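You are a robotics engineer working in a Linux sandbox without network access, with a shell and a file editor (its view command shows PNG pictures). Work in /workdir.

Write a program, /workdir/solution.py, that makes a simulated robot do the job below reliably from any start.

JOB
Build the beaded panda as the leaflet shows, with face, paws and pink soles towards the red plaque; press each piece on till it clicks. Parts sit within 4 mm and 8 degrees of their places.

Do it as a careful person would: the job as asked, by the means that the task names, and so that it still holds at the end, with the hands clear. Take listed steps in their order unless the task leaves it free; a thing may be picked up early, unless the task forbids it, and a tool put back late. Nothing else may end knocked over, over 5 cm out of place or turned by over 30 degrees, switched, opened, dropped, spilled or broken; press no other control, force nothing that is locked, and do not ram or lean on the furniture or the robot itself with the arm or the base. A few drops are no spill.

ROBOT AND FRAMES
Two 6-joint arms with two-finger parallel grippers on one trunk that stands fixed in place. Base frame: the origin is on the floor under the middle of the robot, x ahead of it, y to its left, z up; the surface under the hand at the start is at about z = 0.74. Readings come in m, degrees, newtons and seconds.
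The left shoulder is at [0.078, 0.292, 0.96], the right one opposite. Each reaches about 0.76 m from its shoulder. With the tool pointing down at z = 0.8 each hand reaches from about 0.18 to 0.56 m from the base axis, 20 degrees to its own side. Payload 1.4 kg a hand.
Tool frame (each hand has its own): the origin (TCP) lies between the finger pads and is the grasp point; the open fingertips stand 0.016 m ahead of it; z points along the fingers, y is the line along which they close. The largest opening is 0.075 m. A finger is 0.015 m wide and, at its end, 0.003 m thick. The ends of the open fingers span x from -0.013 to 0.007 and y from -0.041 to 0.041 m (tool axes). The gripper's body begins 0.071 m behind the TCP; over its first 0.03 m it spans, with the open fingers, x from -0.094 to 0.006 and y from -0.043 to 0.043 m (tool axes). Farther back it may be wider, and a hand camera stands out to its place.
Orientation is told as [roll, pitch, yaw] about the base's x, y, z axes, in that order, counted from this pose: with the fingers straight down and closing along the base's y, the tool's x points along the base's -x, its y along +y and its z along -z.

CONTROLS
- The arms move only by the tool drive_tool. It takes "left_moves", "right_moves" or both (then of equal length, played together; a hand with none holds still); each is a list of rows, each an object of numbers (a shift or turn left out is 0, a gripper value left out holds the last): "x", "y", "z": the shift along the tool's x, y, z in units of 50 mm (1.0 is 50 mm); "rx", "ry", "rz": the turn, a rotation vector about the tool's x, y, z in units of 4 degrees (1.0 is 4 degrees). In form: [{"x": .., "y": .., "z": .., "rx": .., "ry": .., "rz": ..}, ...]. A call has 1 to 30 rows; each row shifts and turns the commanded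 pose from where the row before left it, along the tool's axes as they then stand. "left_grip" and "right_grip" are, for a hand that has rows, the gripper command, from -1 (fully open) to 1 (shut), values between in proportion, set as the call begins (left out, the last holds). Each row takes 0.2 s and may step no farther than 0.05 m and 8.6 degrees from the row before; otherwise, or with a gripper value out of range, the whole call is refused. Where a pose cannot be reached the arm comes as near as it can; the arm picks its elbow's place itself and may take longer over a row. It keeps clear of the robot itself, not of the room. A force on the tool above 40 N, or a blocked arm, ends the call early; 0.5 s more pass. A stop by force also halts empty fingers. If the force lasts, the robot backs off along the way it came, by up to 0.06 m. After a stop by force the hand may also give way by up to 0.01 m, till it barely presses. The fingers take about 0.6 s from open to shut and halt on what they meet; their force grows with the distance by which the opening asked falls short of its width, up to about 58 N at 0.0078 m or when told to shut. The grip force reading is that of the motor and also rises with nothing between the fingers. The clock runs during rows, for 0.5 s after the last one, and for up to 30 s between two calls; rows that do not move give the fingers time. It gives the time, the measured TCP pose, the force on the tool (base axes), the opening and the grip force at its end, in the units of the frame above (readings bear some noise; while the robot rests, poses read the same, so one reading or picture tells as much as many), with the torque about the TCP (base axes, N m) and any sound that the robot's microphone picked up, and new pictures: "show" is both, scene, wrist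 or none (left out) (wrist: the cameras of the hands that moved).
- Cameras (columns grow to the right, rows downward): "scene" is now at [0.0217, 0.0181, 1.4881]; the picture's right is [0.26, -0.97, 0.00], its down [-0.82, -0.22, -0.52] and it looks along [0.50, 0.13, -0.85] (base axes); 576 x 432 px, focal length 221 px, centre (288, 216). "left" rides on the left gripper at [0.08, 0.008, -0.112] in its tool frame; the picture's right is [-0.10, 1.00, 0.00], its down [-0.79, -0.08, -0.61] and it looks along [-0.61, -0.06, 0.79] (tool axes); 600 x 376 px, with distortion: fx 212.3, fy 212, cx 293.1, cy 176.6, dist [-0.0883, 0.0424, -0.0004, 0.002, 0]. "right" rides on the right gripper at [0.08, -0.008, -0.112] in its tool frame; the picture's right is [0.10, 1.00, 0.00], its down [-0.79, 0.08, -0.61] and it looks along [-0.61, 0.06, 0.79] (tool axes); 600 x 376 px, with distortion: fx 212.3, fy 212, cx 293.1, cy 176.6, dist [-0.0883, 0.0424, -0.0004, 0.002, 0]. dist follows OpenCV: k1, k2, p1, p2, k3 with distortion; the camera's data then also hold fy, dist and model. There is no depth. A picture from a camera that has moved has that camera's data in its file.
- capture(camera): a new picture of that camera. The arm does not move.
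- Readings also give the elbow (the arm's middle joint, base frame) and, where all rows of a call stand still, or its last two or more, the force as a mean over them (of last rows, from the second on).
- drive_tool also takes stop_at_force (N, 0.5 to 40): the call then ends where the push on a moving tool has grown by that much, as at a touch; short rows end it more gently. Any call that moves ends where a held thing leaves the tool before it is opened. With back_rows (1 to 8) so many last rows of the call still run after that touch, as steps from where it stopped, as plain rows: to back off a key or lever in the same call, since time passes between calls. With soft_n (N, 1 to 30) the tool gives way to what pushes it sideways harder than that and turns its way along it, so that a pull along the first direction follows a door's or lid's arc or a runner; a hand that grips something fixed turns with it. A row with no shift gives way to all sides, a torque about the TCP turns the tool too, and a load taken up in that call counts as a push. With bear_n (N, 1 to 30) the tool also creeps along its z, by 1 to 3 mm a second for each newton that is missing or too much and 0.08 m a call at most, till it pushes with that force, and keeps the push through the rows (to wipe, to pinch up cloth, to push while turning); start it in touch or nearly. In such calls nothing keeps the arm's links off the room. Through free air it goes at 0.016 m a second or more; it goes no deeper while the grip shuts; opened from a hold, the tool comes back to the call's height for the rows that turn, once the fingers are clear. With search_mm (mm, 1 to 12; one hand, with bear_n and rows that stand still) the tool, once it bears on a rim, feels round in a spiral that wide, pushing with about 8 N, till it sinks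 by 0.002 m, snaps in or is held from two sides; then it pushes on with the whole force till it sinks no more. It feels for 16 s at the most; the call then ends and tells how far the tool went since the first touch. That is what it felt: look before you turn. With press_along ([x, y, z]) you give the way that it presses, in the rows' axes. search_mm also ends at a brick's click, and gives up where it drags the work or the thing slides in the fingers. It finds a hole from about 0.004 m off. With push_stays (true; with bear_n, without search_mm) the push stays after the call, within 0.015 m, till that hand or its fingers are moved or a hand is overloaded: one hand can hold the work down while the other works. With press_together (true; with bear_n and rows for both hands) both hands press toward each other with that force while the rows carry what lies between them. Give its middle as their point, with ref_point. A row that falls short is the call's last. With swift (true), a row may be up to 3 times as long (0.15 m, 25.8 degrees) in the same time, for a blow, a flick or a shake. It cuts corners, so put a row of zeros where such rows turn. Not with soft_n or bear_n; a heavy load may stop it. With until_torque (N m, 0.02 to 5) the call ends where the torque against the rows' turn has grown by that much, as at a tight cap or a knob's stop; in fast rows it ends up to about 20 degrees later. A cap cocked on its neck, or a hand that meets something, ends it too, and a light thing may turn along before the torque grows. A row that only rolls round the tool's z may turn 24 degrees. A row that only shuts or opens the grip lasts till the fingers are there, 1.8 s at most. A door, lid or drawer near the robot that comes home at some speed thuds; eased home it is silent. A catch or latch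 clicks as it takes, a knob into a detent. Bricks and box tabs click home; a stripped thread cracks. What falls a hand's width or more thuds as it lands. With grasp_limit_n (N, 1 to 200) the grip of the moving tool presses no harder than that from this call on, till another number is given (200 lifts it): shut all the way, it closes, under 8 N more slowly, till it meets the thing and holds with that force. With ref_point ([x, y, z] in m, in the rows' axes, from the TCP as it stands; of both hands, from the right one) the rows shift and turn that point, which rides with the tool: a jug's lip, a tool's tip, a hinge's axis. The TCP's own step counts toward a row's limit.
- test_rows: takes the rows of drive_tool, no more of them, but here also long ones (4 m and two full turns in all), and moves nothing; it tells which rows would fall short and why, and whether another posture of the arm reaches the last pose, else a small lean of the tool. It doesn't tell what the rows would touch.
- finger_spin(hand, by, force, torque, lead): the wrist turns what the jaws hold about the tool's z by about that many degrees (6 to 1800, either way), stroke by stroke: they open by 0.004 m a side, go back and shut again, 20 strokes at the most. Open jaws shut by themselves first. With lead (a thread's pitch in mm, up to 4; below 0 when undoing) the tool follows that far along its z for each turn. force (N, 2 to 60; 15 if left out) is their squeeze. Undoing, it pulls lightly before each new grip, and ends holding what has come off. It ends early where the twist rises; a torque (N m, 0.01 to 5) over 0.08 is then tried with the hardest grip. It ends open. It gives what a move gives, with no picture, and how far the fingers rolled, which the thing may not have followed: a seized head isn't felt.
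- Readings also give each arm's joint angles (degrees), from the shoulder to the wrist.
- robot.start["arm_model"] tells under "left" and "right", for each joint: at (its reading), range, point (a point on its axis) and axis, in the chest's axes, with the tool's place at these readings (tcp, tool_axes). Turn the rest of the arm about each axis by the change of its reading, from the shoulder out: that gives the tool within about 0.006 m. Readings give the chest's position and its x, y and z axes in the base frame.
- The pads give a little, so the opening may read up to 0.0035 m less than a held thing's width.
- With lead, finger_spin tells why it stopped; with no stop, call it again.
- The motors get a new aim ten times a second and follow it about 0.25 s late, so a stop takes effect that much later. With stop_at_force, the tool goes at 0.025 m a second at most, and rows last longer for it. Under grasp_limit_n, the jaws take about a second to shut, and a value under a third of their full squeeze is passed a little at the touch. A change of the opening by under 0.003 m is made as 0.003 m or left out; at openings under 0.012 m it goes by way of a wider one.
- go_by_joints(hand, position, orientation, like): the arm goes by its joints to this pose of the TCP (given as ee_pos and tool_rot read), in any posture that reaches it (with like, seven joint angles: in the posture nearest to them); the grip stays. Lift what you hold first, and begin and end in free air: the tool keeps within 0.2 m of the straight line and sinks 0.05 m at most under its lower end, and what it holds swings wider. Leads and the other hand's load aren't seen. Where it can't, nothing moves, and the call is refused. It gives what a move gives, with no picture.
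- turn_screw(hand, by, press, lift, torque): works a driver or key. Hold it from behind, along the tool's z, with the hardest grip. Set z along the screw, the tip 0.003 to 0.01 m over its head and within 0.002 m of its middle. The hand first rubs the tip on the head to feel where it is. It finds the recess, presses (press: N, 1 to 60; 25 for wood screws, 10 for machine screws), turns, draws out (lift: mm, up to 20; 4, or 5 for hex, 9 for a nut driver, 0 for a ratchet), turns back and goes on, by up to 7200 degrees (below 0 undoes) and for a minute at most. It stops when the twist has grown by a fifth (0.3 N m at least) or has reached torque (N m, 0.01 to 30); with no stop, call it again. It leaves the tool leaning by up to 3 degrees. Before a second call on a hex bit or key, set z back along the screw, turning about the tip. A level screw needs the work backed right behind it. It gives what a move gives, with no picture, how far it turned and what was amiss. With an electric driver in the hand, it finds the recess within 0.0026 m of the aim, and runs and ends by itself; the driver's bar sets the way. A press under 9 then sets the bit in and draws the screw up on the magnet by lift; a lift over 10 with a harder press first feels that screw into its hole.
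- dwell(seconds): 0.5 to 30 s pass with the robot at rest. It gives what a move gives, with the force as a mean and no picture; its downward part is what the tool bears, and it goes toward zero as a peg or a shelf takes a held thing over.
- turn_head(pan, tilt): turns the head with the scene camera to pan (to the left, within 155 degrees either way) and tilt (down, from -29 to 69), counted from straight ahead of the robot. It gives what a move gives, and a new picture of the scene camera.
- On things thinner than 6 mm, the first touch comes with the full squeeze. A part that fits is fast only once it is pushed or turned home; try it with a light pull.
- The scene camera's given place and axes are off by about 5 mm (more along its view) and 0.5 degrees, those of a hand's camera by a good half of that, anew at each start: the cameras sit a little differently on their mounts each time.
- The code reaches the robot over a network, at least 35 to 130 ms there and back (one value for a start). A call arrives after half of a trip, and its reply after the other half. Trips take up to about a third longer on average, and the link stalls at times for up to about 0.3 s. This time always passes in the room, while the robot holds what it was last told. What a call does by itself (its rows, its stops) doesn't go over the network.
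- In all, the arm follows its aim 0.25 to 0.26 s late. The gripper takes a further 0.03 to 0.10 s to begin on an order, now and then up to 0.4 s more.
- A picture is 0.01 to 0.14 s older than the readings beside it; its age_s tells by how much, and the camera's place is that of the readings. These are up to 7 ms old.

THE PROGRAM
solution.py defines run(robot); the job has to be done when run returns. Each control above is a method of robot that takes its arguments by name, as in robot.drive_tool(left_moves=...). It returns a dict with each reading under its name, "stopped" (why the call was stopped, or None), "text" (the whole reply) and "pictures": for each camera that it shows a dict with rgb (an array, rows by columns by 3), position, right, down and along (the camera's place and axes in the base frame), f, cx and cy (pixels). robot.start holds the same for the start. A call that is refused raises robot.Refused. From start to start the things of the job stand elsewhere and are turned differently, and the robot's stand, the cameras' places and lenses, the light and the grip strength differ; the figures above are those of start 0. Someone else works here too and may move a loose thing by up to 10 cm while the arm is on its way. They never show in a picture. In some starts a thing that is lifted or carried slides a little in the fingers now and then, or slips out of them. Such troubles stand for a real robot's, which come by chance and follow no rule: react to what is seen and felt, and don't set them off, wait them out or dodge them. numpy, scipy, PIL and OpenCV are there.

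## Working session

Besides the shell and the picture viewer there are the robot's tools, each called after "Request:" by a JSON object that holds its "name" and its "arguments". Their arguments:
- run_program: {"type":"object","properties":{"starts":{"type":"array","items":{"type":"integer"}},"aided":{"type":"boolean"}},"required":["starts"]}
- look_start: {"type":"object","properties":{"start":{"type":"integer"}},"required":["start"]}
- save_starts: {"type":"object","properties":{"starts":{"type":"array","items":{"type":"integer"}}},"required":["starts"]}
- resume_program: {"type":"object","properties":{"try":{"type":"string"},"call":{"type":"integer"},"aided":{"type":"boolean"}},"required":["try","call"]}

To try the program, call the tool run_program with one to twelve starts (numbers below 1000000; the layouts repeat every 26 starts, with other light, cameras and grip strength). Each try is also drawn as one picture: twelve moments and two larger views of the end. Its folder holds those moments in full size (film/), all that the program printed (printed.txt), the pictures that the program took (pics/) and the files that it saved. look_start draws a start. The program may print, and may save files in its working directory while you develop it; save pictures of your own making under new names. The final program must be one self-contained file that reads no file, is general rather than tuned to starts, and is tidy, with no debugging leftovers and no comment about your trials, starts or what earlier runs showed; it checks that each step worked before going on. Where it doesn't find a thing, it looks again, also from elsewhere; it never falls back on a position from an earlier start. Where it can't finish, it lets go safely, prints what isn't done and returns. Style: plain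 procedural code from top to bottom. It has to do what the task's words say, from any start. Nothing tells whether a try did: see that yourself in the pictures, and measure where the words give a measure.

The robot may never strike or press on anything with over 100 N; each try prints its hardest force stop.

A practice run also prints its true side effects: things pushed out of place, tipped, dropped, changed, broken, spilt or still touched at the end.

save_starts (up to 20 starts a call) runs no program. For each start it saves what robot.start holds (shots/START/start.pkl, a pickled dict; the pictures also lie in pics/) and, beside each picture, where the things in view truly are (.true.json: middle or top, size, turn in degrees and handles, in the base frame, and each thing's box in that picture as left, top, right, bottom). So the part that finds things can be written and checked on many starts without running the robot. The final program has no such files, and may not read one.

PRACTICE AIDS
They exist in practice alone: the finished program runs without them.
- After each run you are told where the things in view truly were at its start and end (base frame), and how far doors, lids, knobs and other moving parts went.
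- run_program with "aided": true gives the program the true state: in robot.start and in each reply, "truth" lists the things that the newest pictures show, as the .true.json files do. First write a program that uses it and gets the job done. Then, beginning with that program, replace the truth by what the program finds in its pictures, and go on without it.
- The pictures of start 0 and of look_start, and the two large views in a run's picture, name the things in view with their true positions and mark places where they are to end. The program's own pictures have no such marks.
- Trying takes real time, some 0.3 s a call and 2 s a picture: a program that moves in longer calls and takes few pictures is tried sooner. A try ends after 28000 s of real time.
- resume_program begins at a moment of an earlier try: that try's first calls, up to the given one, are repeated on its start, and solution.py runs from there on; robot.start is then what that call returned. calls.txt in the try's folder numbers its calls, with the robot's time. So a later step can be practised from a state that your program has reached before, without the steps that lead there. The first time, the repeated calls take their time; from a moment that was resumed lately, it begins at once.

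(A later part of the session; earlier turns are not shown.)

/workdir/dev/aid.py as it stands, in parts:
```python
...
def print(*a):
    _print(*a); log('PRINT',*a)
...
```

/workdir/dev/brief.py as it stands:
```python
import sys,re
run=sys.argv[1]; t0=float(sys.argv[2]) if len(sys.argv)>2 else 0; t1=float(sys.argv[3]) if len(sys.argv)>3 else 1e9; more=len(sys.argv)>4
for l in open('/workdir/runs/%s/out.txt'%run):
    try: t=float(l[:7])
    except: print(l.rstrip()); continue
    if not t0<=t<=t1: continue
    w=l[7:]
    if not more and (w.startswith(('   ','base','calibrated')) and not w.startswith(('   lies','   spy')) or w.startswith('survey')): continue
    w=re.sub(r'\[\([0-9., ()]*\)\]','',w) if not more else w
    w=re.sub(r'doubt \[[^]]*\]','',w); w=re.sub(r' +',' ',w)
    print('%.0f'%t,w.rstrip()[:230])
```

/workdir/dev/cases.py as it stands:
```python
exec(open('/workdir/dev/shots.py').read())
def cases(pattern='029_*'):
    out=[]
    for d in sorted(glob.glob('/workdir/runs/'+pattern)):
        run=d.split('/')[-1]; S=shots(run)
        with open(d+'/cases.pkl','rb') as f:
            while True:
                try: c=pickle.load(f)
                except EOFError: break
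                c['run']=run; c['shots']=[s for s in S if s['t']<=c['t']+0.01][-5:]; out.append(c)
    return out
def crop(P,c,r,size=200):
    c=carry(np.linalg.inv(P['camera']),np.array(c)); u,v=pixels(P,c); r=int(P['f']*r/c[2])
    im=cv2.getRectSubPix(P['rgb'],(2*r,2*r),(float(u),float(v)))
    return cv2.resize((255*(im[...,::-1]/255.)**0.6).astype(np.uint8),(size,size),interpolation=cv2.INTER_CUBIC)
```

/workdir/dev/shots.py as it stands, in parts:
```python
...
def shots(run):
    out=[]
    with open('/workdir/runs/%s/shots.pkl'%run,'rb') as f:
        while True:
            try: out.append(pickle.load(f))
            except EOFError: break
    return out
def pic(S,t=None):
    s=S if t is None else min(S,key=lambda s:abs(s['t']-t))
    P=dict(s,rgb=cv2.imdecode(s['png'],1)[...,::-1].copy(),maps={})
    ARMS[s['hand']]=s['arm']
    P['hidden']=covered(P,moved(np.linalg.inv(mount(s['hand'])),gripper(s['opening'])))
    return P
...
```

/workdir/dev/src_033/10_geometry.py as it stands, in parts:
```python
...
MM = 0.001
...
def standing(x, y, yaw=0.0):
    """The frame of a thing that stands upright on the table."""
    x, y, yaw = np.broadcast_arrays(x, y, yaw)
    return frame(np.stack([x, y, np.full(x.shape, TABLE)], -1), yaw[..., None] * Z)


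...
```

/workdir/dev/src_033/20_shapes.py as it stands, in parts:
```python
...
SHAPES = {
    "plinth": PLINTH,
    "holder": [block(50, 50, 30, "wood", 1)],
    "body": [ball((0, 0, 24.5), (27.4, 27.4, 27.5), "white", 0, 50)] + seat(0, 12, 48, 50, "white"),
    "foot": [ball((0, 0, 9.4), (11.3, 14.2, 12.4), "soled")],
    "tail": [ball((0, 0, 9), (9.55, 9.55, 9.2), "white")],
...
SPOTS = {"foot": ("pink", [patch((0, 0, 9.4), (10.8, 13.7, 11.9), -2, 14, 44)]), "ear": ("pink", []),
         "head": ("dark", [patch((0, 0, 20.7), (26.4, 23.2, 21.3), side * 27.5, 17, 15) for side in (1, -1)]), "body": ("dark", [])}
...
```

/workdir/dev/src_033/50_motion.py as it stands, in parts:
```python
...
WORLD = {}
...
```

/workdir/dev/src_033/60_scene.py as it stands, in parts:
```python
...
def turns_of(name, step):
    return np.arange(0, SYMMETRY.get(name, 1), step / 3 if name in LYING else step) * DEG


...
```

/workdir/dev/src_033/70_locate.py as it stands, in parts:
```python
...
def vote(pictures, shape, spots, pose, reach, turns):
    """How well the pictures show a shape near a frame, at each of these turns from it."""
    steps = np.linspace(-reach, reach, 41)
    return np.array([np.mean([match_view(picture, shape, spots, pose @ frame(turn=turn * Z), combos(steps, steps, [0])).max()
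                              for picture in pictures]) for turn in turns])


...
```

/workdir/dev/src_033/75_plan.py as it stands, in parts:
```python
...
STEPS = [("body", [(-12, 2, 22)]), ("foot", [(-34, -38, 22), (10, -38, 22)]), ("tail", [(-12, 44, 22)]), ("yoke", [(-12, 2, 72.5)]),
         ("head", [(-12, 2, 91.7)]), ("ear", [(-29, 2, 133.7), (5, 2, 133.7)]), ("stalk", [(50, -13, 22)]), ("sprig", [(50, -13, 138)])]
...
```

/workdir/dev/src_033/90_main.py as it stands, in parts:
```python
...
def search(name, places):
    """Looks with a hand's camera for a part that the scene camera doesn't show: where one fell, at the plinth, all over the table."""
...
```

```bash
cd /workdir && cat > dev/yaws.py <<'E'
import re,sys,glob,numpy as np
rows=[]
for f in sorted(sum([glob.glob('/workdir/runs/%s_start*/out.txt'%r) for r in sys.argv[2:]],[])):
    cur={}
    for l in open(f):
        m=re.search(r'located (\w+) %s .*TRUE-est \[.*?\] yaw (\S+) tilt (\d+)'%sys.argv[1],l)
        if m: cur={'hand':m[1],'loc':float(m[2]),'upd':[]}; 
        if not cur: continue
        m=re.search(r'plan %s (\w+) \S+ (.*?) grasp \[(.*?)\]'%sys.argv[1],l)
        if m and 'g' not in cur: cur['g']=[float(x) for x in m[3].split()]
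        m=re.search(r'update %s \[.*?\] yaw (\S+) .*TRUE-est \[.*?\] yaw (\S+)'%sys.argv[1],l)
        if m: cur['upd'].append(float(m[2])); cur['yaw']=float(m[1])
        m=re.search(r'load %s w (\S+) .*turn\(tool\) \[(.*?)\] match (\S+) n (\d+) TRUE-est \[.*?\] yaw (\S+) tilt (\d+)'%sys.argv[1],l)
        if m and 'load' not in cur and int(m[6])<20 and 'g' in cur:
            cur['load']=float(m[5]); rel=(cur['g'][0]-cur['yaw']+180)%360-180
            print(f.split('/')[3],l[:7],cur['hand'][0],'rel %4.0f tilt %2.0f'%(rel,cur['g'][1]),'loc %4.1f'%cur['loc'],'upd',cur['upd'][-1:],'w',m[1],'turn',m[2],'n',m[4],'load',m[5]); rows.append((cur['loc'],cur['upd'][-1],cur['load']))
a=np.array(rows); print(len(a),np.sqrt((a**2).mean(0)),a.mean(0))
E
python dev/yaws.py foot 030 033 | awk '{gsub(/ +/," ");print}'
```

```text
030_start38 261.8 l rel -175 tilt 20 loc 0.6 upd [1.1] w 22.3 turn -0.3 -0. -0.8 n 19 load 0.2
030_start38 458.4 l rel -74 tilt 30 loc -0.2 upd [0.4] w 22.3 turn 2. 0.1 3.3 n 19 load 4.3
030_start38 558.0 l rel 122 tilt 30 loc 1.7 upd [1.1] w 22.3 turn -2.6 0.3 -4.3 n 18 load -4.0
030_start39 393.4 r rel 165 tilt 20 loc 1.4 upd [1.1] w 22.4 turn -0.3 0.1 -0.8 n 19 load 0.1
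030_start39 710.7 l rel -135 tilt 40 loc 0.2 upd [0.1] w 22.4 turn 2.7 0.2 3.2 n 18 load 4.5
030_start39 890.2 r rel 131 tilt 10 loc 0.4 upd [0.4] w 22.4 turn -0.2 0.2 -0.8 n 19 load -0.5
030_start39 977.3 l rel -118 tilt 40 loc 0.6 upd [1.2] w 22.4 turn -1. 0.2 -1.1 n 20 load 0.0
030_start40 261.5 r rel -132 tilt 40 loc -2.1 upd [-1.5] w 22.3 turn 1.9 0.1 2.2 n 19 load 1.4
030_start40 352.1 r rel 73 tilt 30 loc -0.4 upd [-0.4] w 22.3 turn 0.2 -0.1 0.4 n 19 load -0.1
030_start40 439.1 l rel 135 tilt 30 loc 0.3 upd [0.0] w 22.3 turn -2.3 0.3 -3.9 n 19 load -4.3
030_start41 204.9 l rel 178 tilt 30 loc 0.1 upd [-0.0] w 22.2 turn -2. 0. -3.3 n 19 load -3.8
030_start41 311.4 l rel 138 tilt 40 loc 0.1 upd [-0.3] w 22.2 turn -1.4 0.1 -1.7 n 18 load -2.5
030_start42 214.3 l rel -128 tilt 10 loc -1.0 upd [-0.6] w 22.3 turn 0.6 0.3 3. n 19 load 2.4
030_start42 350.0 r rel 135 tilt 40 loc -1.7 upd [-1.7] w 22.2 turn 0.2 0.1 0.3 n 19 load -1.5
030_start42 463.1 l rel 139 tilt 20 loc -1.4 upd [-1.3] w 22.3 turn 0.1 0. 0.3 n 18 load -2.0
030_start42 590.2 r rel 89 tilt 30 loc -0.8 upd [-2.1] w 22.2 turn -1. 0.3 -1.7 n 19 load -4.2
030_start43 302.8 r rel -147 tilt 40 loc -0.5 upd [-1.1] w 22.4 turn 0.1 0.1 0.2 n 18 load -1.0
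030_start43 403.7 l rel 86 tilt 0 loc -1.5 upd [-1.8] w 22.4 turn -0. -0. 0.9 n 19 load -1.1
030_start44 196.6 l rel -108 tilt 0 loc 2.4 upd [2.5] w 22.3 turn -0. -0. 0.1 n 20 load 2.6
030_start44 290.7 l rel 70 tilt 10 loc -1.5 upd [-1.3] w 22.1 turn -0. -0. -0.1 n 19 load -2.5
030_start45 213.6 l rel -148 tilt 20 loc -2.0 upd [-2.0] w 22.1 turn 0.2 0.1 0.6 n 18 load -1.3
030_start45 423.4 l rel 160 tilt 10 loc -2.0 upd [-2.0] w 22.4 turn 0. 0. 0. n 19 load -1.9
030_start45 519.9 l rel -44 tilt 30 loc -1.3 upd [-0.7] w 22.1 turn 1.4 -0. 2.3 n 19 load 2.2
030_start46 197.2 l rel -122 tilt 40 loc -0.9 upd [-0.9] w 22.3 turn 2.6 -0.1 3. n 18 load 2.0
030_start46 283.4 l rel -72 tilt 30 loc -0.1 upd [0.5] w 22.3 turn -0.2 0.1 -0.3 n 19 load -0.0
030_start47 208.3 l rel -168 tilt 0 loc 0.3 upd [0.5] w 22.2 turn -0. -0. 0.1 n 18 load 0.7
030_start47 309.3 l rel 175 tilt 20 loc -2.7 upd [-1.8] w 22.2 turn 0. 0. 0. n 18 load -1.7
030_start47 451.2 r rel 91 tilt 40 loc 0.8 upd [0.4] w 22.2 turn 0.5 -0.2 0.6 n 20 load 1.1
030_start48 391.9 r rel 130 tilt 40 loc 2.2 upd [1.5] w 22.3 turn -1.6 0.4 -1.9 n 18 load -0.9
030_start48 492.8 r rel 33 tilt -10 loc 3.5 upd [2.1] w 22.4 turn 0.5 0.1 -3. n 19 load 0.3
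030_start48 573.3 l rel -75 tilt 10 loc 0.4 upd [0.3] w 22.3 turn -0. 0. 0.1 n 18 load 0.5
030_start49 215.9 l rel 162 tilt 30 loc 2.0 upd [1.6] w 22.2 turn -1.9 0.1 -3.1 n 18 load -2.1
030_start49 323.4 l rel -119 tilt 40 loc -0.6 upd [-0.1] w 22.2 turn 1.8 0.1 2.2 n 17 load 2.8
030_start49 534.2 l rel -106 tilt 40 loc 0.4 upd [1.1] w 22.2 turn 1.4 0.1 1.6 n 17 load 3.4
033_start38 295.8 l rel 90 tilt 40 loc -0.1 upd [-0.4] w 22.3 turn 0. 0. 0.1 n 19 load -0.2
033_start38 516.4 r rel 90 tilt 40 loc -0.7 upd [-0.4] w 22.3 turn 1. -0.2 1.2 n 20 load 1.1
033_start40 195.7 l rel 90 tilt 30 loc -1.5 upd [-1.3] w 22.3 turn -2.6 0.3 -4.4 n 19 load -6.3
033_start40 348.2 r rel 90 tilt 30 loc -0.7 upd [-0.3] w 22.3 turn 0.1 -0.2 0.2 n 19 load -0.1
033_start40 422.4 l rel 90 tilt 40 loc -1.0 upd [-1.3] w 22.3 turn -1.9 0.3 -2.2 n 19 load -4.2
033_start50 376.0 l rel 91 tilt 30 loc -1.6 upd [-1.0] w 22.3 turn -0.2 0.3 -0.4 n 18 load -1.4
033_start50 479.7 r rel 89 tilt 40 loc -0.2 upd [-0.9] w 22.3 turn 0.9 -0.1 1.1 n 19 load 0.4
033_start51 350.3 r rel 91 tilt 30 loc -2.0 upd [-0.8] w 22.4 turn 0.1 0. 0.1 n 20 load -0.5
033_start51 538.0 l rel -105 tilt 10 loc -4.3 upd [-3.9] w 22.1 turn 0.1 -0. 0.4 n 18 load -4.5
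033_start52 232.8 l rel -75 tilt 0 loc -1.4 upd [-1.3] w 22.3 turn -0. -0. 0.4 n 18 load 0.1
033_start52 395.9 l rel 76 tilt 20 loc -0.6 upd [0.1] w 21.9 turn 0. 0.1 0.1 n 17 load -0.9
033_start53 382.2 l rel 91 tilt 40 loc -1.1 upd [-0.5] w 22.4 turn 2.5 -0.1 2.9 n 19 load 3.4
033_start53 491.4 l rel -90 tilt 10 loc -0.9 upd [-0.9] w 22.4 turn -0.1 -0. -0.5 n 20 load -1.5
033_start53 568.1 l rel 90 tilt 40 loc -2.0 upd [-1.6] w 22.4 turn 2.4 0.2 2.8 n 19 load 2.0
033_start54 274.3 l rel -90 tilt 10 loc -0.5 upd [-0.8] w 22.4 turn -0. -0. -0.2 n 20 load -1.0
033_start54 351.4 l rel 90 tilt 40 loc -1.4 upd [-1.5] w 22.4 turn -1. 0.1 -1.1 n 19 load -3.0
033_start54 454.8 l rel -90 tilt 10 loc -2.4 upd [-2.6] w 22.4 turn 0. -0. 0. n 19 load -2.5
033_start54 538.8 l rel 90 tilt 40 loc -0.3 upd [-0.8] w 22.4 turn 0. 0. 0.1 n 19 load -0.6
033_start55 251.8 r rel 90 tilt 40 loc -1.4 upd [-1.5] w 22.3 turn 0.9 -0.2 1. n 18 load -0.3
033_start55 392.8 l rel 90 tilt 30 loc -2.6 upd [-2.4] w 22.3 turn 1.9 -0.1 3.2 n 19 load 0.4
033_start55 624.9 r rel 90 tilt 30 loc 0.1 upd [0.4] w 22.1 turn 0. 0. 0. n 19 load 0.4
033_start56 276.6 l rel 89 tilt 10 loc 0.6 upd [0.0] w 22.1 turn -0. -0.1 -0.2 n 18 load -0.2
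033_start56 547.8 r rel 75 tilt 30 loc 0.1 upd [-0.3] w 22.1 turn -1. 0.2 -1.8 n 17 load -3.4
033_start56 802.1 l rel -90 tilt 0 loc -0.7 upd [-0.8] w 22.1 turn -0. 0. 0.1 n 18 load -0.7
033_start56 941.3 l rel -75 tilt 10 loc 1.9 upd [1.7] w 22.1 turn -0. 0. -0.1 n 18 load 2.8
033_start57 247.8 r rel 90 tilt 0 loc 1.0 upd [0.8] w 22.0 turn -0.1 -0.1 -2.4 n 19 load -1.6
033_start57 331.3 r rel 90 tilt 40 loc -0.3 upd [-0.8] w 22.0 turn -1. -0.2 -1.1 n 18 load -2.2
033_start57 450.3 r rel -0 tilt 30 loc 4.3 upd [4.1] w 28.0 turn -0. 0. -0. n 24 load 4.0
033_start57 537.9 r rel 90 tilt 40 loc 0.1 upd [-0.4] w 22.0 turn -0.3 0. -0.3 n 18 load -1.0
033_start58 310.3 r rel 90 tilt 40 loc -2.0 upd [-2.0] w 22.0 turn 1.1 -0.1 1.4 n 18 load -0.2
033_start58 415.1 l rel -90 tilt 20 loc -4.7 upd [-4.2] w 22.0 turn 0. 0. 0.1 n 19 load -4.1
033_start58 497.1 l rel 91 tilt 40 loc -2.0 upd [-1.4] w 22.0 turn -1.9 0.2 -2.2 n 19 load -4.2
033_start59 313.8 r rel 89 tilt 40 loc -1.7 upd [-2.3] w 22.3 turn 1. 0.1 1.1 n 19 load -1.0
033_start59 467.2 l rel -105 tilt 10 loc 2.2 upd [2.3] w 22.4 turn -0. -0. -0.1 n 18 load 1.1
68 [1.64553764 1.50806655 2.37214224] [-0.45735294 -0.45147059 -0.54117647]
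```

```bash
cd /workdir && for n in yoke head sprig; do python dev/yaws.py $n 030 033 031 032 | awk '{gsub(/ +/," ");print}' > /tmp/y_$n; tail -1 /tmp/y_$n; done; grep 033_ /tmp/y_sprig;  grep 033_ /tmp/y_head; python dev/yaws.py foot 031 032 | tail -1
```

```text
50 [0.93808315 0.90994505 0.99508794] [0.456 0.44 0.202]
39 [1.4512594 1.33953685 1.77504063] [-0.62051282 -0.59487179 0.2974359 ]
32 [0.6420183 0.72715198 1.4778574 ] [ 0.171875 0.23125 -0.128125]
033_start38 1426.0 l rel -90 tilt 40 loc 0.5 upd [0.7] w 15.1 turn -0.7 0.1 -1. n 55 load -4.5
033_start40 1169.0 r rel 30 tilt 20 loc 1.3 upd [1.3] w 15.4 turn 0.2 -0.1 0.3 n 48 load 1.4
033_start50 1481.1 l rel -165 tilt 50 loc -1.1 upd [-1.2] w 14.5 turn 0.3 0.1 0.2 n 43 load -0.7
033_start51 1244.0 l rel 135 tilt 30 loc -0.0 upd [0.2] w 15.2 turn 0.8 -0. 2. n 49 load -0.1
033_start52 1506.5 l rel -90 tilt 20 loc 0.6 upd [0.7] w 15.3 turn -0. 0. -0.2 n 43 load -0.5
033_start53 1439.1 r rel 30 tilt 20 loc 1.5 upd [1.6] w 15.8 turn -0.7 0.1 -2.9 n 43 load -2.5
033_start54 1422.8 l rel 180 tilt 20 loc 0.2 upd [-0.0] w 15.4 turn 0.1 0. 0.4 n 51 load 0.1
033_start55 1394.3 l rel -30 tilt 20 loc -1.0 upd [-1.1] w 15.3 turn -0.6 -0. -2. n 47 load -0.2
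033_start56 1709.5 l rel -90 tilt 30 loc 0.3 upd [-0.1] w 15.1 turn 0.4 0. 0.3 n 47 load -1.5
033_start57 1652.0 r rel -75 tilt 40 loc 0.5 upd [0.5] w 15.2 turn 0.3 -0. 0.6 n 39 load 1.2
033_start58 1251.2 l rel -30 tilt 30 loc -0.0 upd [-0.2] w 15.0 turn -0.6 0.1 -1.1 n 45 load -1.7
033_start59 1157.5 l rel -30 tilt 40 loc -0.8 upd [-0.7] w 15.2 turn -0.6 -0. -1. n 34 load -0.9
033_start38 945.6 l rel 90 tilt 40 loc 1.9 upd [1.5] w 52.2 turn 1.6 -0.3 1.8 n 62 load 4.2
033_start40 772.6 l rel 90 tilt 10 loc 1.1 upd [1.2] w 52.3 turn -0.1 0.2 0.2 n 54 load 1.3
033_start50 937.5 l rel 90 tilt 20 loc -1.4 upd [-1.5] w 52.2 turn 0.6 0. 1.2 n 57 load 0.3
033_start51 835.6 l rel 105 tilt 0 loc -1.9 upd [-1.8] w 51.2 turn 0.1 -0.1 -0.7 n 52 load -2.5
033_start52 1020.3 l rel 75 tilt 20 loc -0.8 upd [-0.7] w 51.3 turn 0.7 0. 2.3 n 57 load 1.6
033_start53 1031.6 l rel 120 tilt 10 loc -0.1 upd [-0.4] w 49.8 turn -0.2 -0.2 -0.3 n 56 load -0.7
033_start54 1020.4 l rel 91 tilt 10 loc -3.1 upd [-2.4] w 52.4 turn 0.1 0.3 0.7 n 60 load -1.7
033_start55 887.8 l rel 60 tilt 0 loc -0.7 upd [-0.5] w 49.8 turn -0.3 -0.1 -2.2 n 57 load -2.9
033_start56 1230.3 l rel -90 tilt 10 loc -1.0 upd [-1.0] w 52.1 turn -0.2 0.1 -1.2 n 52 load -2.0
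033_start57 1231.4 l rel 75 tilt 10 loc -1.2 upd [-1.3] w 51.2 turn 0.5 0.2 3.5 n 55 load 2.2
033_start58 772.5 l rel 90 tilt 20 loc -2.7 upd [-2.3] w 52.5 turn 0.1 0. 1.8 n 57 load -0.9
033_start59 781.2 l rel -45 tilt 20 loc -1.2 upd [-1.1] w 48.6 turn 0.7 -0. 2. n 63 load 0.0
29 [1.24304964 1.22811883 1.93096367] [-0.63793103 -0.65517241 -0.56896552]
```

```bash
cd /workdir && python dev/brief.py 033_start57 900 1240 | cut -c1-200; grep -E "survey" runs/033_start57/out.txt | awk '$1>900 && $1<1200' | cut -c1-220; echo; python dev/brief.py 033_start52 40 200 | cut -c1-200;  grep -E "survey" runs/033_start52/out.txt | awk '$1<200' | cut -c1-330
```

```text
920 located right yoke [ 361. -190.9 739.5] yaw -153.5 TRUE-est [-9.2 5.3 0.5] yaw 0.5 tilt 0
920 plan yoke right 0.7 (-12, 2, 72.5) grasp [-63.5 30. ] [-12. 2. 72.5] yaw 0.0 tilt 0 -> 0
982 PRESSED ON [-12. 2. 72.5] yaw 0.0
996 plan head left 1.0 (-12, 2, 91.7) grasp [-93. 10.] [-12. 2. 91.7] yaw 0.0 tilt 0 -> 0
1024 PRINT the head is not where it seemed to be
1031 plan head left 0.0 (-12, 2, 91.7) grasp [-93. 10.] [-12. 2. 91.7] yaw 0.0 tilt 0 -> 0
1055 PRINT the head is not where it seemed to be
1062 SEARCH head 0 [([0.511, 0.215, 0.765], 0)]
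1073  spy head False
1082  spy head False
1098  spy head False
1112 plan head NONE
1148  lies head -inf False
1148 PRINT the head is not where it seemed to be
1154 plan head left 6.6 (-12, 2, 91.7) grasp [-93. 10.] [-12. 2. 91.7] yaw 0.0 tilt 0 -> 0
1190  lies head 0.4 0
1190 FALLEN left head [522.7 207.5 738. ] yaw -179.4 tilt 2 TRUE head off [-11.5 6.9 6.3] tilt 0 yaw 179.0
1210 located left head [522. 208. 739.4] yaw -179.8 TRUE-est [-11. 4.7 0.6] yaw -1.2 tilt 0
1210 plan head left 4.7 (-12, 2, 91.7) grasp [-104.8 10. ] [-12. 2. 91.7] yaw 0.0 tilt 0 -> 0
 996.5 survey base [490.   41.5 740. ] yaw -90.0 head(523,207)0.82 stalk(462,-118)0.66 sprig(638,5)0.72 ear(570,-293)0.64 ear(378,-27)0.61
1030.6 survey base [490.   41.5 740. ] yaw -90.0 head?(523,207)0.82 stalk(462,-118)0.65 sprig(638,5)0.72 ear(570,-293)0.65 ear(378,-27)0.61 head(708,-311)0.25
1062.1 survey base [490.   41.5 740. ] yaw -90.0 head??(523,207)0.82 stalk(461,-118)0.65 sprig(638,5)0.72 ear(570,-293)0.64 ear(378,-27)0.61 head(708,-311)0.25
1112.0 survey base [490.   41.5 740. ] yaw -90.0 head??(523,207)0.82 stalk(461,-118)0.65 sprig(638,5)0.72 ear(570,-293)0.65 ear(378,-27)0.61 head(708,-311)0.25 tail(680,259)0.25
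1154.4 survey base [490.   41.5 740. ] yaw -90.0 head??(523,207)0.82 stalk(461,-118)0.65 sprig(637,4)0.73 ear(570,-293)0.65 ear(378,-27)0.61 head?(708,-311)0.25 tail(680,259)0.26

53 plan body left 0.0 (-12, 2, 22) grasp [-0. 20.] [-12. 2. 22.] yaw 0.0 tilt 0 -> 0
85 PRINT the body is not where it seemed to be
92 plan body left 0.0 (-12, 2, 22) grasp [-0. 20.] [-12. 2. 22.] yaw 0.0 tilt 0 -> 0
123 located left body [608.4 229.4 739.7] yaw -0.0 TRUE-est [-5.4 6.6 0.3] yaw 0.0 tilt 0
123 plan body left 0.0 (-12, 2, 22) grasp [-0. 20.] [-12. 2. 22.] yaw 0.0 tilt 0 -> 0
166 PRESSED ON [-12. 2. 22.] yaw 0.0
179 plan foot left 7.6 (10, -38, 22) grasp [-147. 0.] [ 10. -38. 22.] yaw 0.0 tilt 0 -> 0
   3.1 survey base [449.8 230.7 740. ] yaw 15.0 body(582,159)0.89 yoke(576,-127)0.77 head(597,323)0.74 tail(448,378)0.81 sprig(515,35)0.71 stalk(401,-121)0.53 ear(407,67)0.67 foot(305,149)0.61 ear(518,-212)0.59 ear(583,-23)0.54 head(707,-125)0.26
  53.2 survey base [449.8 230.7 740. ] yaw 15.0 body(582,159)0.89 yoke(576,-127)0.77 head(597,323)0.73 tail(447,379)0.83 sprig(515,35)0.73 stalk(401,-122)0.54 foot(305,149)0.60 ear(407,67)0.63 ear(519,-212)0.58 ear(582,-23)0.53
  53.2 survey base [449.8 230.7 740. ] yaw 15.0 body(582,159)0.89 yoke(576,-127)0.77 head(597,323)0.73 tail(448,378)0.81 sprig(515,35)0.71 stalk(402,-121)0.52 ear(407,67)0.65 foot(305,149)0.60 ear(519,-212)0.59 ear(582,-23)0.55
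  92.3 survey base [449.8 230.7 740. ] yaw 15.0 yoke(576,-127)0.77 head(597,323)0.72 body(608,230)0.66 sprig(515,35)0.72 tail(448,378)0.81 stalk(402,-121)0.54 ear(407,67)0.64 foot(305,149)0.59 ear(518,-212)0.56 ear(583,-23)0.54
 178.8 survey base [449.8 230.7 740. ] yaw 15.0 yoke(576,-127)0.77 head(597,324)0.72 sprig(515,35)0.72 tail(447,379)0.81 stalk(402,-122)0.53 foot(305,149)0.61 ear(407,67)0.65 ear(519,-212)0.64 ear(582,-23)0.54
```

```bash
cd /workdir && python dev/brief.py 033_start52 470 620 m | cut -c1-170 | grep -v survey | tail -32; python dev/brief.py 033_start55 390 530 m | cut -c1-170 | grep -v survey | tail -26; grep -B8 -A3 "passed its limit" runs/033_start53/out.txt | cut -c1-200 | head -24
```

```text
499  load tail w 18.5 shift(tool) [-0.1 -0.1 -0. ] turn(tool) [ 0. -0. -0.] match 0.85 n 13 TRUE-est [-6.6 5. -0.2] yaw -0.3 tilt 0
504  update plinth [449.3 230.2 739.4] yaw 13.4 vs track [ 0.6 -0.5 -0. ] match 0.87 n 260 strain 3 TRUE-est [-6.3 6.8 0.6] yaw 0.6 tilt 0
509  sink to 18.0 True off [ 1.2 0.9 18.2] F [1.3, -0.1, 0.1]
511  update plinth [449.1 231.1 739.1] yaw 13.4 vs track [ 0.4 0.3 -0.2] match 0.85 n 287 strain 2 TRUE-est [-6.1 5.9 0.9] yaw 0.6 tilt 0
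512  sink to 12.0 True off [ 2.1 -0.1 13.3] F [0.9, 0.0, -0.6]
519  sink to -2.0 True off [0.4 0.4 1.5] F [-0.8, -1.0, 3.2]
521  press moved [-0.5 -0.4 -0.4] [-0.2 -0.2 -0.4] part z 1.1 F [-0.5, 1.2, 6.6] False
522  press moved [-1.3 0.3 -1.3] [-0.5 -0.5 -0.4] part z 0.2 F [-1.1, -0.8, 11.4] False
524  press moved [-2. 0.5 -2.6] [-0.7 -0.6 -0.2] part z -1.1 F [0.0, 0.1, 18.1] False
525  press moved [-2.7 1.1 -2.6] [-0.9 -0.6 -0.3] part z -1.1 F [-1.4, -0.5, 17.5] False
528  press moved [-2.8 0.9 -2.6] [-0.5 -0.5 -0.2] part z -1.1 F [0.4, -0.1, 16.5] False
530  press moved [-2.6 -1. -2.2] [-0.5 -0.7 -0. ] part z -0.7 F [0.3, -0.2, 17.8] False
533  update plinth [449. 231.4 739.3] yaw 13.4 vs track [0.4 0.5 0.1] match 0.84 n 300 strain 1 TRUE-est [-6. 5.6 0.7] yaw 0.6 tilt 0
538  sink to -2.0 False off [ 1.4 -0.5 7.8] F [0.7, 1.0, 5.5]
541  update plinth [448.4 230.4 738.9] yaw 13.2 vs track [-0.1 -0.5 -0.2] match 0.79 n 297 strain 2 TRUE-est [-5.4 6.6 1.1] yaw 0.8 tilt 0
548  sink to -2.0 False off [ 1.3 -0.7 8.5] F [-1.2, 0.0, 4.9]
550  update plinth [448.9 231.9 739.1] yaw 13.4 vs track [ 0.4 0.9 -0. ] match 0.86 n 306 strain 2 TRUE-est [-5.9 5.1 0.9] yaw 0.6 tilt 0
559  sink to -2.0 False off [1.9 0. 1.6] F [-0.1, -0.7, 5.4]
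562  update plinth [446.8 231.9 738.6] yaw 13.4 vs track [-1.6 0.9 -0.5] match 0.81 n 304 strain 11 TRUE-est [-4.8 6.1 1.4] yaw 0.6 tilt 0
571  sink to -2.0 False off [-0.7 -1.4 1.9] F [-1.5, 0.2, 5.4]
574  update plinth [448.5 233.5 739. ] yaw 13.7 vs track [ 0.1 2.3 -0. ] match 0.80 n 311 strain 9 TRUE-est [-6.5 4.5 1. ] yaw 0.3 tilt 0
579  sink to -2.0 False off [1.7 0.7 9.7] F [0.4, 0.8, 0.4]
581  update plinth [448.7 231.9 739.1] yaw 13.5 vs track [0.3 0.8 0.1] match 0.82 n 299 strain 1 TRUE-est [-5.7 6.1 0.9] yaw 0.5 tilt 0
588  sink to -2.0 False off [1.1 0.2 7.8] F [-0.5, 1.4, 5.1]
590  update plinth [448.3 231.6 739.1] yaw 13.4 vs track [-0.1 0.4 0.1] match 0.82 n 305 strain 1 TRUE-est [-5.3 6.4 0.9] yaw 0.6 tilt 0
597  sink to -2.0 False off [0.9 0.2 8. ] F [-2.0, 1.2, 5.9]
600  update plinth [448.7 231.7 739. ] yaw 13.4 vs track [0.3 0.5 0. ] match 0.79 n 294 strain 1 TRUE-est [-5.7 6.3 1. ] yaw 0.6 tilt 0
605  sink to -2.0 False off [-0.7 -0.2 8.7] F [-1.1, 0.8, 1.5]
608  update plinth [448.4 232. 739.2] yaw 13.4 vs track [0.1 0.9 0.2] match 0.86 n 309 strain 2 TRUE-est [-5.4 6. 0.8] yaw 0.6 tilt 0
613  sink to -2.0 False off [ 1.2 -0.3 10.5] F [0.2, 0.2, 0.4]
616  update plinth [448.6 233. 739.2] yaw 13.6 vs track [0.3 1.8 0.2] match 0.84 n 298 strain 4 TRUE-est [-5.6 5. 0.8] yaw 0.4 tilt 0
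616 PRINT the tail does not go on
431  update plinth [409.5 107.6 741.7] yaw -75.2 vs track [ 0.7 -0.8 0.9] match 0.84 n 170 strain 2 TRUE-est [-4.5 1.4 -1.7] yaw -0.8 tilt 0
439  sink to -2.0 True off [-0.7 0.9 -0.2] F [-3.0, 0.9, 5.4]
441  update plinth [409.4 107.3 741.8] yaw -75.2 vs track [ 0.6 -1. 1. ] match 0.82 n 168 strain 2 TRUE-est [-3.4 1.7 -1.8] yaw -0.8 tilt 0
449  sink to -2.0 False off [ 1.5 -0.4 6.1] F [-2.4, -0.8, 7.6]
451  update plinth [409.4 108.9 741.4] yaw -75.0 vs track [0.6 0.6 0.6] match 0.83 n 163 strain 1 TRUE-est [-3.4 0.1 -1.4] yaw -1.0 tilt 0
460  sink to -2.0 True off [ 1.5 -1.5 -0.2] F [-2.0, 0.3, 3.9]
462  update plinth [408.9 108.8 741.3] yaw -75.1 vs track [0.1 0.5 0.4] match 0.81 n 168 strain 1 TRUE-est [-3.9 1.2 -1.3] yaw -0.9 tilt 0
469  sink to -2.0 False off [0.7 0. 7. ] F [-2.0, 0.5, 4.2]
471  update plinth [408.8 108.2 741.3] yaw -75.2 vs track [ 0.1 -0.1 0.5] match 0.83 n 168 strain 1 TRUE-est [-3.8 1.8 -1.3] yaw -0.8 tilt 0
478  sink to -2.0 False off [ 0.9 -0.4 6.4] F [-2.6, 1.5, 6.2]
480  update plinth [408.8 108.7 741.2] yaw -75.2 vs track [0.1 0.4 0.5] match 0.81 n 175 strain 1 TRUE-est [-3.8 1.3 -1.2] yaw -0.8 tilt 0
487  sink to -2.0 False off [ 1.5 -0.9 6.6] F [-2.2, 0.7, 6.1]
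489  update plinth [408.9 108.7 741.3] yaw -75.2 vs track [0.2 0.4 0.5] match 0.83 n 161 strain 0 TRUE-est [-3.9 1.3 -1.3] yaw -0.8 tilt 0
494  sink to -2.0 False off [-0.4 0.4 6.4] F [-3.4, 0.4, 5.8]
497  update plinth [409.4 109.6 741.4] yaw -75.0 vs track [0.7 1.2 0.7] match 0.85 n 173 strain 2 TRUE-est [-4.4 0.4 -1.4] yaw -1.0 tilt 0
504  sink to -2.0 False off [ 1.3 -0.6 6.5] F [-1.5, -0.1, 6.7]
506  update plinth [408.5 108. 741.3] yaw -75.3 vs track [-0.2 -0.3 0.5] match 0.83 n 164 strain 1 TRUE-est [-3.5 2. -1.3] yaw -0.7 tilt 0
515  sink to -2.0 True off [-0.4 0.7 0.1] F [-1.1, -0.2, 3.8]
516  press moved [-2.1 -0.6 -0.6] [ 0.2 0.4 -0.1] part z -0.5 F [-0.5, 0.3, 3.3] False
518  press moved [-4.6 -1.1 -2.2] [ 0.3 1.2 -0.1] part z -2.2 F [0.2, -0.3, 11.6] False
519  send left 5 ["left hand out of reach, approached as far as the arm can: row 2 (row 2: the arm would meet the robot's body; short by 0.009 m and 2.0 degrees)"] F [0.8
521  send left 11 ["left hand out of reach, approached as far as the arm can: row 5 (row 5: the arm would meet the robot's body; short by 0.017 m and 3.0 degrees)"] F [0.
524  send left 13 ["left hand out of reach, approached as far as the arm can: row 5 (row 5: the arm would meet the robot's body; short by 0.017 m and 3.0 degrees)"] F [1.
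526  send left 16 ["left hand out of reach, approached as far as the arm can: row 5 (row 5: the arm would meet the robot's body; short by 0.018 m and 3.0 degrees)"] F [0.
529  update plinth [409. 108.4 741.5] yaw -75.2 vs track [0.4 0.1 0.8] match 0.85 n 171 strain 0 TRUE-est [-4. 1.6 -1.5] yaw -0.8 tilt 0
529 PRINT the foot does not go on
1044.0    update plinth [477.4  92.2 739. ] yaw -100.7 vs track [ 0.3  0.1 -0.4] match 0.97 n 212 strain 1 TRUE-est [-0.4  0.8  1. ] yaw -0.3 tilt 0
1046.2    sink to 18.0 True off [ 1.2  0.1 19.6] F [-0.9, -0.1, -0.1]
1047.0    update plinth [477.3  91.  738.9] yaw -100.8 vs track [ 0.1 -1.  -0.3] match 0.95 n 219 strain 1 TRUE-est [-0.3  2.   1.1] yaw -0.2 tilt 0
1048.3    sink to 12.0 True off [ 0.7  0.1 12.9] F [-0.5, 0.0, 0.3]
1052.2    sink to -2.0 False off [ 0.1 -0.7  7.5] F [-0.1, 0.2, 3.2]
1053.8       press moved [ 0.4  2.5 -0.6] [ 0.3 -0.5 -0.1] part z 7.0 F [0.6, -0.2, 4.7] False
1055.4       press moved [ 0.1  2.8 -3.3] [ 0.2 -0.5 -0.1] part z 4.3 F [0.2, -0.8, 11.3] False
1057.0       press moved [-0.2  2.7 -5.3] [-0.  -0.3 -0.2] part z 2.3 F [-1.0, -0.2, 14.8] False
1058.1    send left 5 ['heard: snap', 'stopped in row 3 (left hand): the force on the tool passed its limit at 40 N (the readings are from after the stop); the commanded pose is now the measured one']
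1063.2 PRINT stopped in row 3 (left hand): the force on the tool passed its limit at 40 N (the readings are from after the stop); the commanded pose is now the measured one
1072.0 survey base [478.6  90.2 740. ] yaw -99.0 stalk(349,-188)0.64 sprig(331,194)0.77 ear(398,-94)0.66 ear(441,-114)0.64 head(709,-279)0.26
1072.0 plan ear left 0.6 (5, 2, 133.7) grasp [15. 20.] [  5.    2.  133.7] yaw 0.0 tilt 0 -> 0
1090.0 base left [478.   91.7 739.5] yaw -100.7 2 [(0.96, 3), (0.9, 2)] TRUE-est [-1.   1.3  0.5] yaw -0.3 tilt 0
```

```bash
cd /workdir && cat > /tmp/v.py <<'E'
exec(open('/workdir/dev/cases.py').read())
S=[s for s in shots('033_start57') if 996<s['t']<1056]
print([round(s['t']) for s in S])
pose=standing(0.523,0.207); ims=[]
WORLD['steps']=STEPS[4:]
for s in S:
    P=pic(s); v=vote([P],SHAPES['head'],SPOTS['head'],pose,22*MM,turns_of('head',10))
    print(round(s['t']),'%.2f'%v.max(),v.argmax()*10,np.round(P['table'],2))
    ims.append(cv2.resize(P['rgb'][...,::-1],(480,300)))
ims+=[0*ims[0]]*(-len(ims)%3)
cv2.imwrite('/tmp/v.png',np.vstack([np.hstack(ims[i:i+3]) for i in range(0,len(ims),3)]))
E
OMP_NUM_THREADS=1 python /tmp/v.py; cat src/10_geometry.py | sed -n 1,111p
```

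```text
[1009, 1014, 1021, 1024, 1041, 1047, 1051, 1055]
1009 0.69 180 [0.19 0.65 5.04]
1014 0.78 180 [0.2  0.64 4.95]
1021 0.75 180 [0.19 0.62 4.84]
1024 0.10 330 [0.19 0.65 5.  ]
1041 0.86 180 [0.2  0.64 4.96]
1047 0.00 130 [0.19 0.64 5.04]
1051 0.23 180 [0.19 0.66 4.93]
1055 0.64 180 [0.19 0.63 4.96]
from itertools import islice

import cv2
import numpy as np
from scipy import ndimage
from scipy.spatial import ConvexHull
from scipy.spatial.transform import Rotation

MM = 0.001
DEG = np.pi / 180
TABLE = 0.74
PLINTH_TOP = 22 * MM
X, Y, Z = np.eye(3)
RANDOM = np.random.default_rng(0)


# ---------------------------------------------------------------- frames

def frame(shift=(0, 0, 0), turn=(0, 0, 0)):
    """4 x 4 frames from shifts and rotation vectors."""
    shift, turn = np.broadcast_arrays(np.asarray(shift, float), np.asarray(turn, float))
    T = np.zeros(shift.shape[:-1] + (4, 4))
    T[..., :3, :3] = Rotation.from_rotvec(turn.reshape(-1, 3).copy()).as_matrix().reshape(shift.shape + (3,))
    T[..., :3, 3] = shift
    T[..., 3, 3] = 1
    return T


def nudge(step):
    return frame(step[:3], step[3:])


def between(A, B):
    """The shift and turn, in A's axes, that lead from frame A to frame B."""
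    T = np.linalg.inv(A) @ B
    return np.r_[T[:3, 3], Rotation.from_matrix(T[:3, :3]).as_rotvec()]


def carry(T, points):
    return points @ np.swapaxes(T[..., :3, :3], -1, -2) + (T[..., None, :3, 3] if T.ndim > 2 else T[:3, 3])


def adjoint(T):
    R = T[:3, :3]
    return np.block([[R, np.cross(T[:3, 3], R.T).T], [np.zeros((3, 3)), R]])


def standing(x, y, yaw=0.0):
    """The frame of a thing that stands upright on the table."""
    x, y, yaw = np.broadcast_arrays(x, y, yaw)
    return frame(np.stack([x, y, np.full(x.shape, TABLE)], -1), yaw[..., None] * Z)


def yaw_of(T):
    return np.arctan2(T[..., 1, 0], T[..., 0, 0])


def upright(T):
    """The nearest frame that stands upright on the table, on the plinth or higher up."""
    level = T[2, 3] - TABLE
    level = level if level > 2 * PLINTH_TOP else PLINTH_TOP * (level > 0.6 * PLINTH_TOP)
    return frame(level * Z) @ standing(T[0, 3], T[1, 3], yaw_of(T))


def wrap(angle):
    return (angle + np.pi) % (2 * np.pi) - np.pi


def combos(*ranges):
    return np.stack(np.meshgrid(*ranges, indexing="ij"), -1).reshape(-1, len(ranges))


def unit(v):
    return v / np.maximum(np.linalg.norm(v, axis=-1, keepdims=True), 1e-12)


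# ---------------------------------------------------------------- the arms

HANDS = ("left", "right")
SHOULDER = {"left": np.array([0.06, 0.3, 0.96]), "right": np.array([0.06, -0.3, 0.96])}
LINKS = [((0, 0, 0), Z), ((0.02, 0, 0), Y), ((0, 0, 0.264), Y), ((0.245, 0, 0.06), Y), ((0, 0, -0.074), X), ((0, 0, 0), Z)]
FLANGE = frame((-0.044, 0, -0.1663), np.pi * Y)
LOWEST = np.array([-140, -88, -66, -178, -88, -118]) * DEG
HIGHEST = np.array([140, 118, 85, -2, 88, 118]) * DEG
STIFFNESS = np.array([80, 80, 80, 10, 10, 10.0])


def forward(hand, joints):
    """The tool's frames at these joint angles, and each joint's screw axis."""
    T, screws = frame(SHOULDER[hand]), []
    for (offset, axis), angle in zip(LINKS, np.moveaxis(joints, -1, 0)):
        T = T @ frame(offset, np.multiply.outer(angle, axis))
        way = T[..., :3, :3] @ axis
        screws.append(np.concatenate([np.cross(T[..., :3, 3], way), way], -1))
    return T @ FLANGE, np.stack(screws, -1)


def backward(hand, T):
    """Joint angles for tool frames; not a number where they are out of reach."""
    W = T @ np.linalg.inv(FLANGE)
    x, y, z = np.moveaxis(W[..., :3, 3] - SHOULDER[hand], -1, 0)
    swing = np.arctan2(y, x)
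    A = frame(turn=-swing[..., None] * Z) @ W
    pitch = np.arctan2(A[..., 0, 2], A[..., 2, 2])
    out, up = np.hypot(x, y) - 0.02 + 0.074 * np.sin(pitch), z + 0.074 * np.cos(pitch)
    upper, fore, span = 0.264, np.hypot(0.245, 0.06), np.hypot(out, up)
    with np.errstate(invalid="ignore"):
        lift = np.arctan2(out, up) - np.arccos((upper ** 2 + span ** 2 - fore ** 2) / (2 * upper * span))
        elbow = np.arcsin((upper ** 2 + fore ** 2 - span ** 2) / (2 * upper * fore)) + np.arctan2(0.06, 0.245)
    return np.stack([swing, lift, elbow, pitch - lift - elbow, np.arcsin(np.clip(-A[..., 1, 2], -1, 1)),
                     np.arctan2(A[..., 1, 0], A[..., 1, 1])], -1)
```

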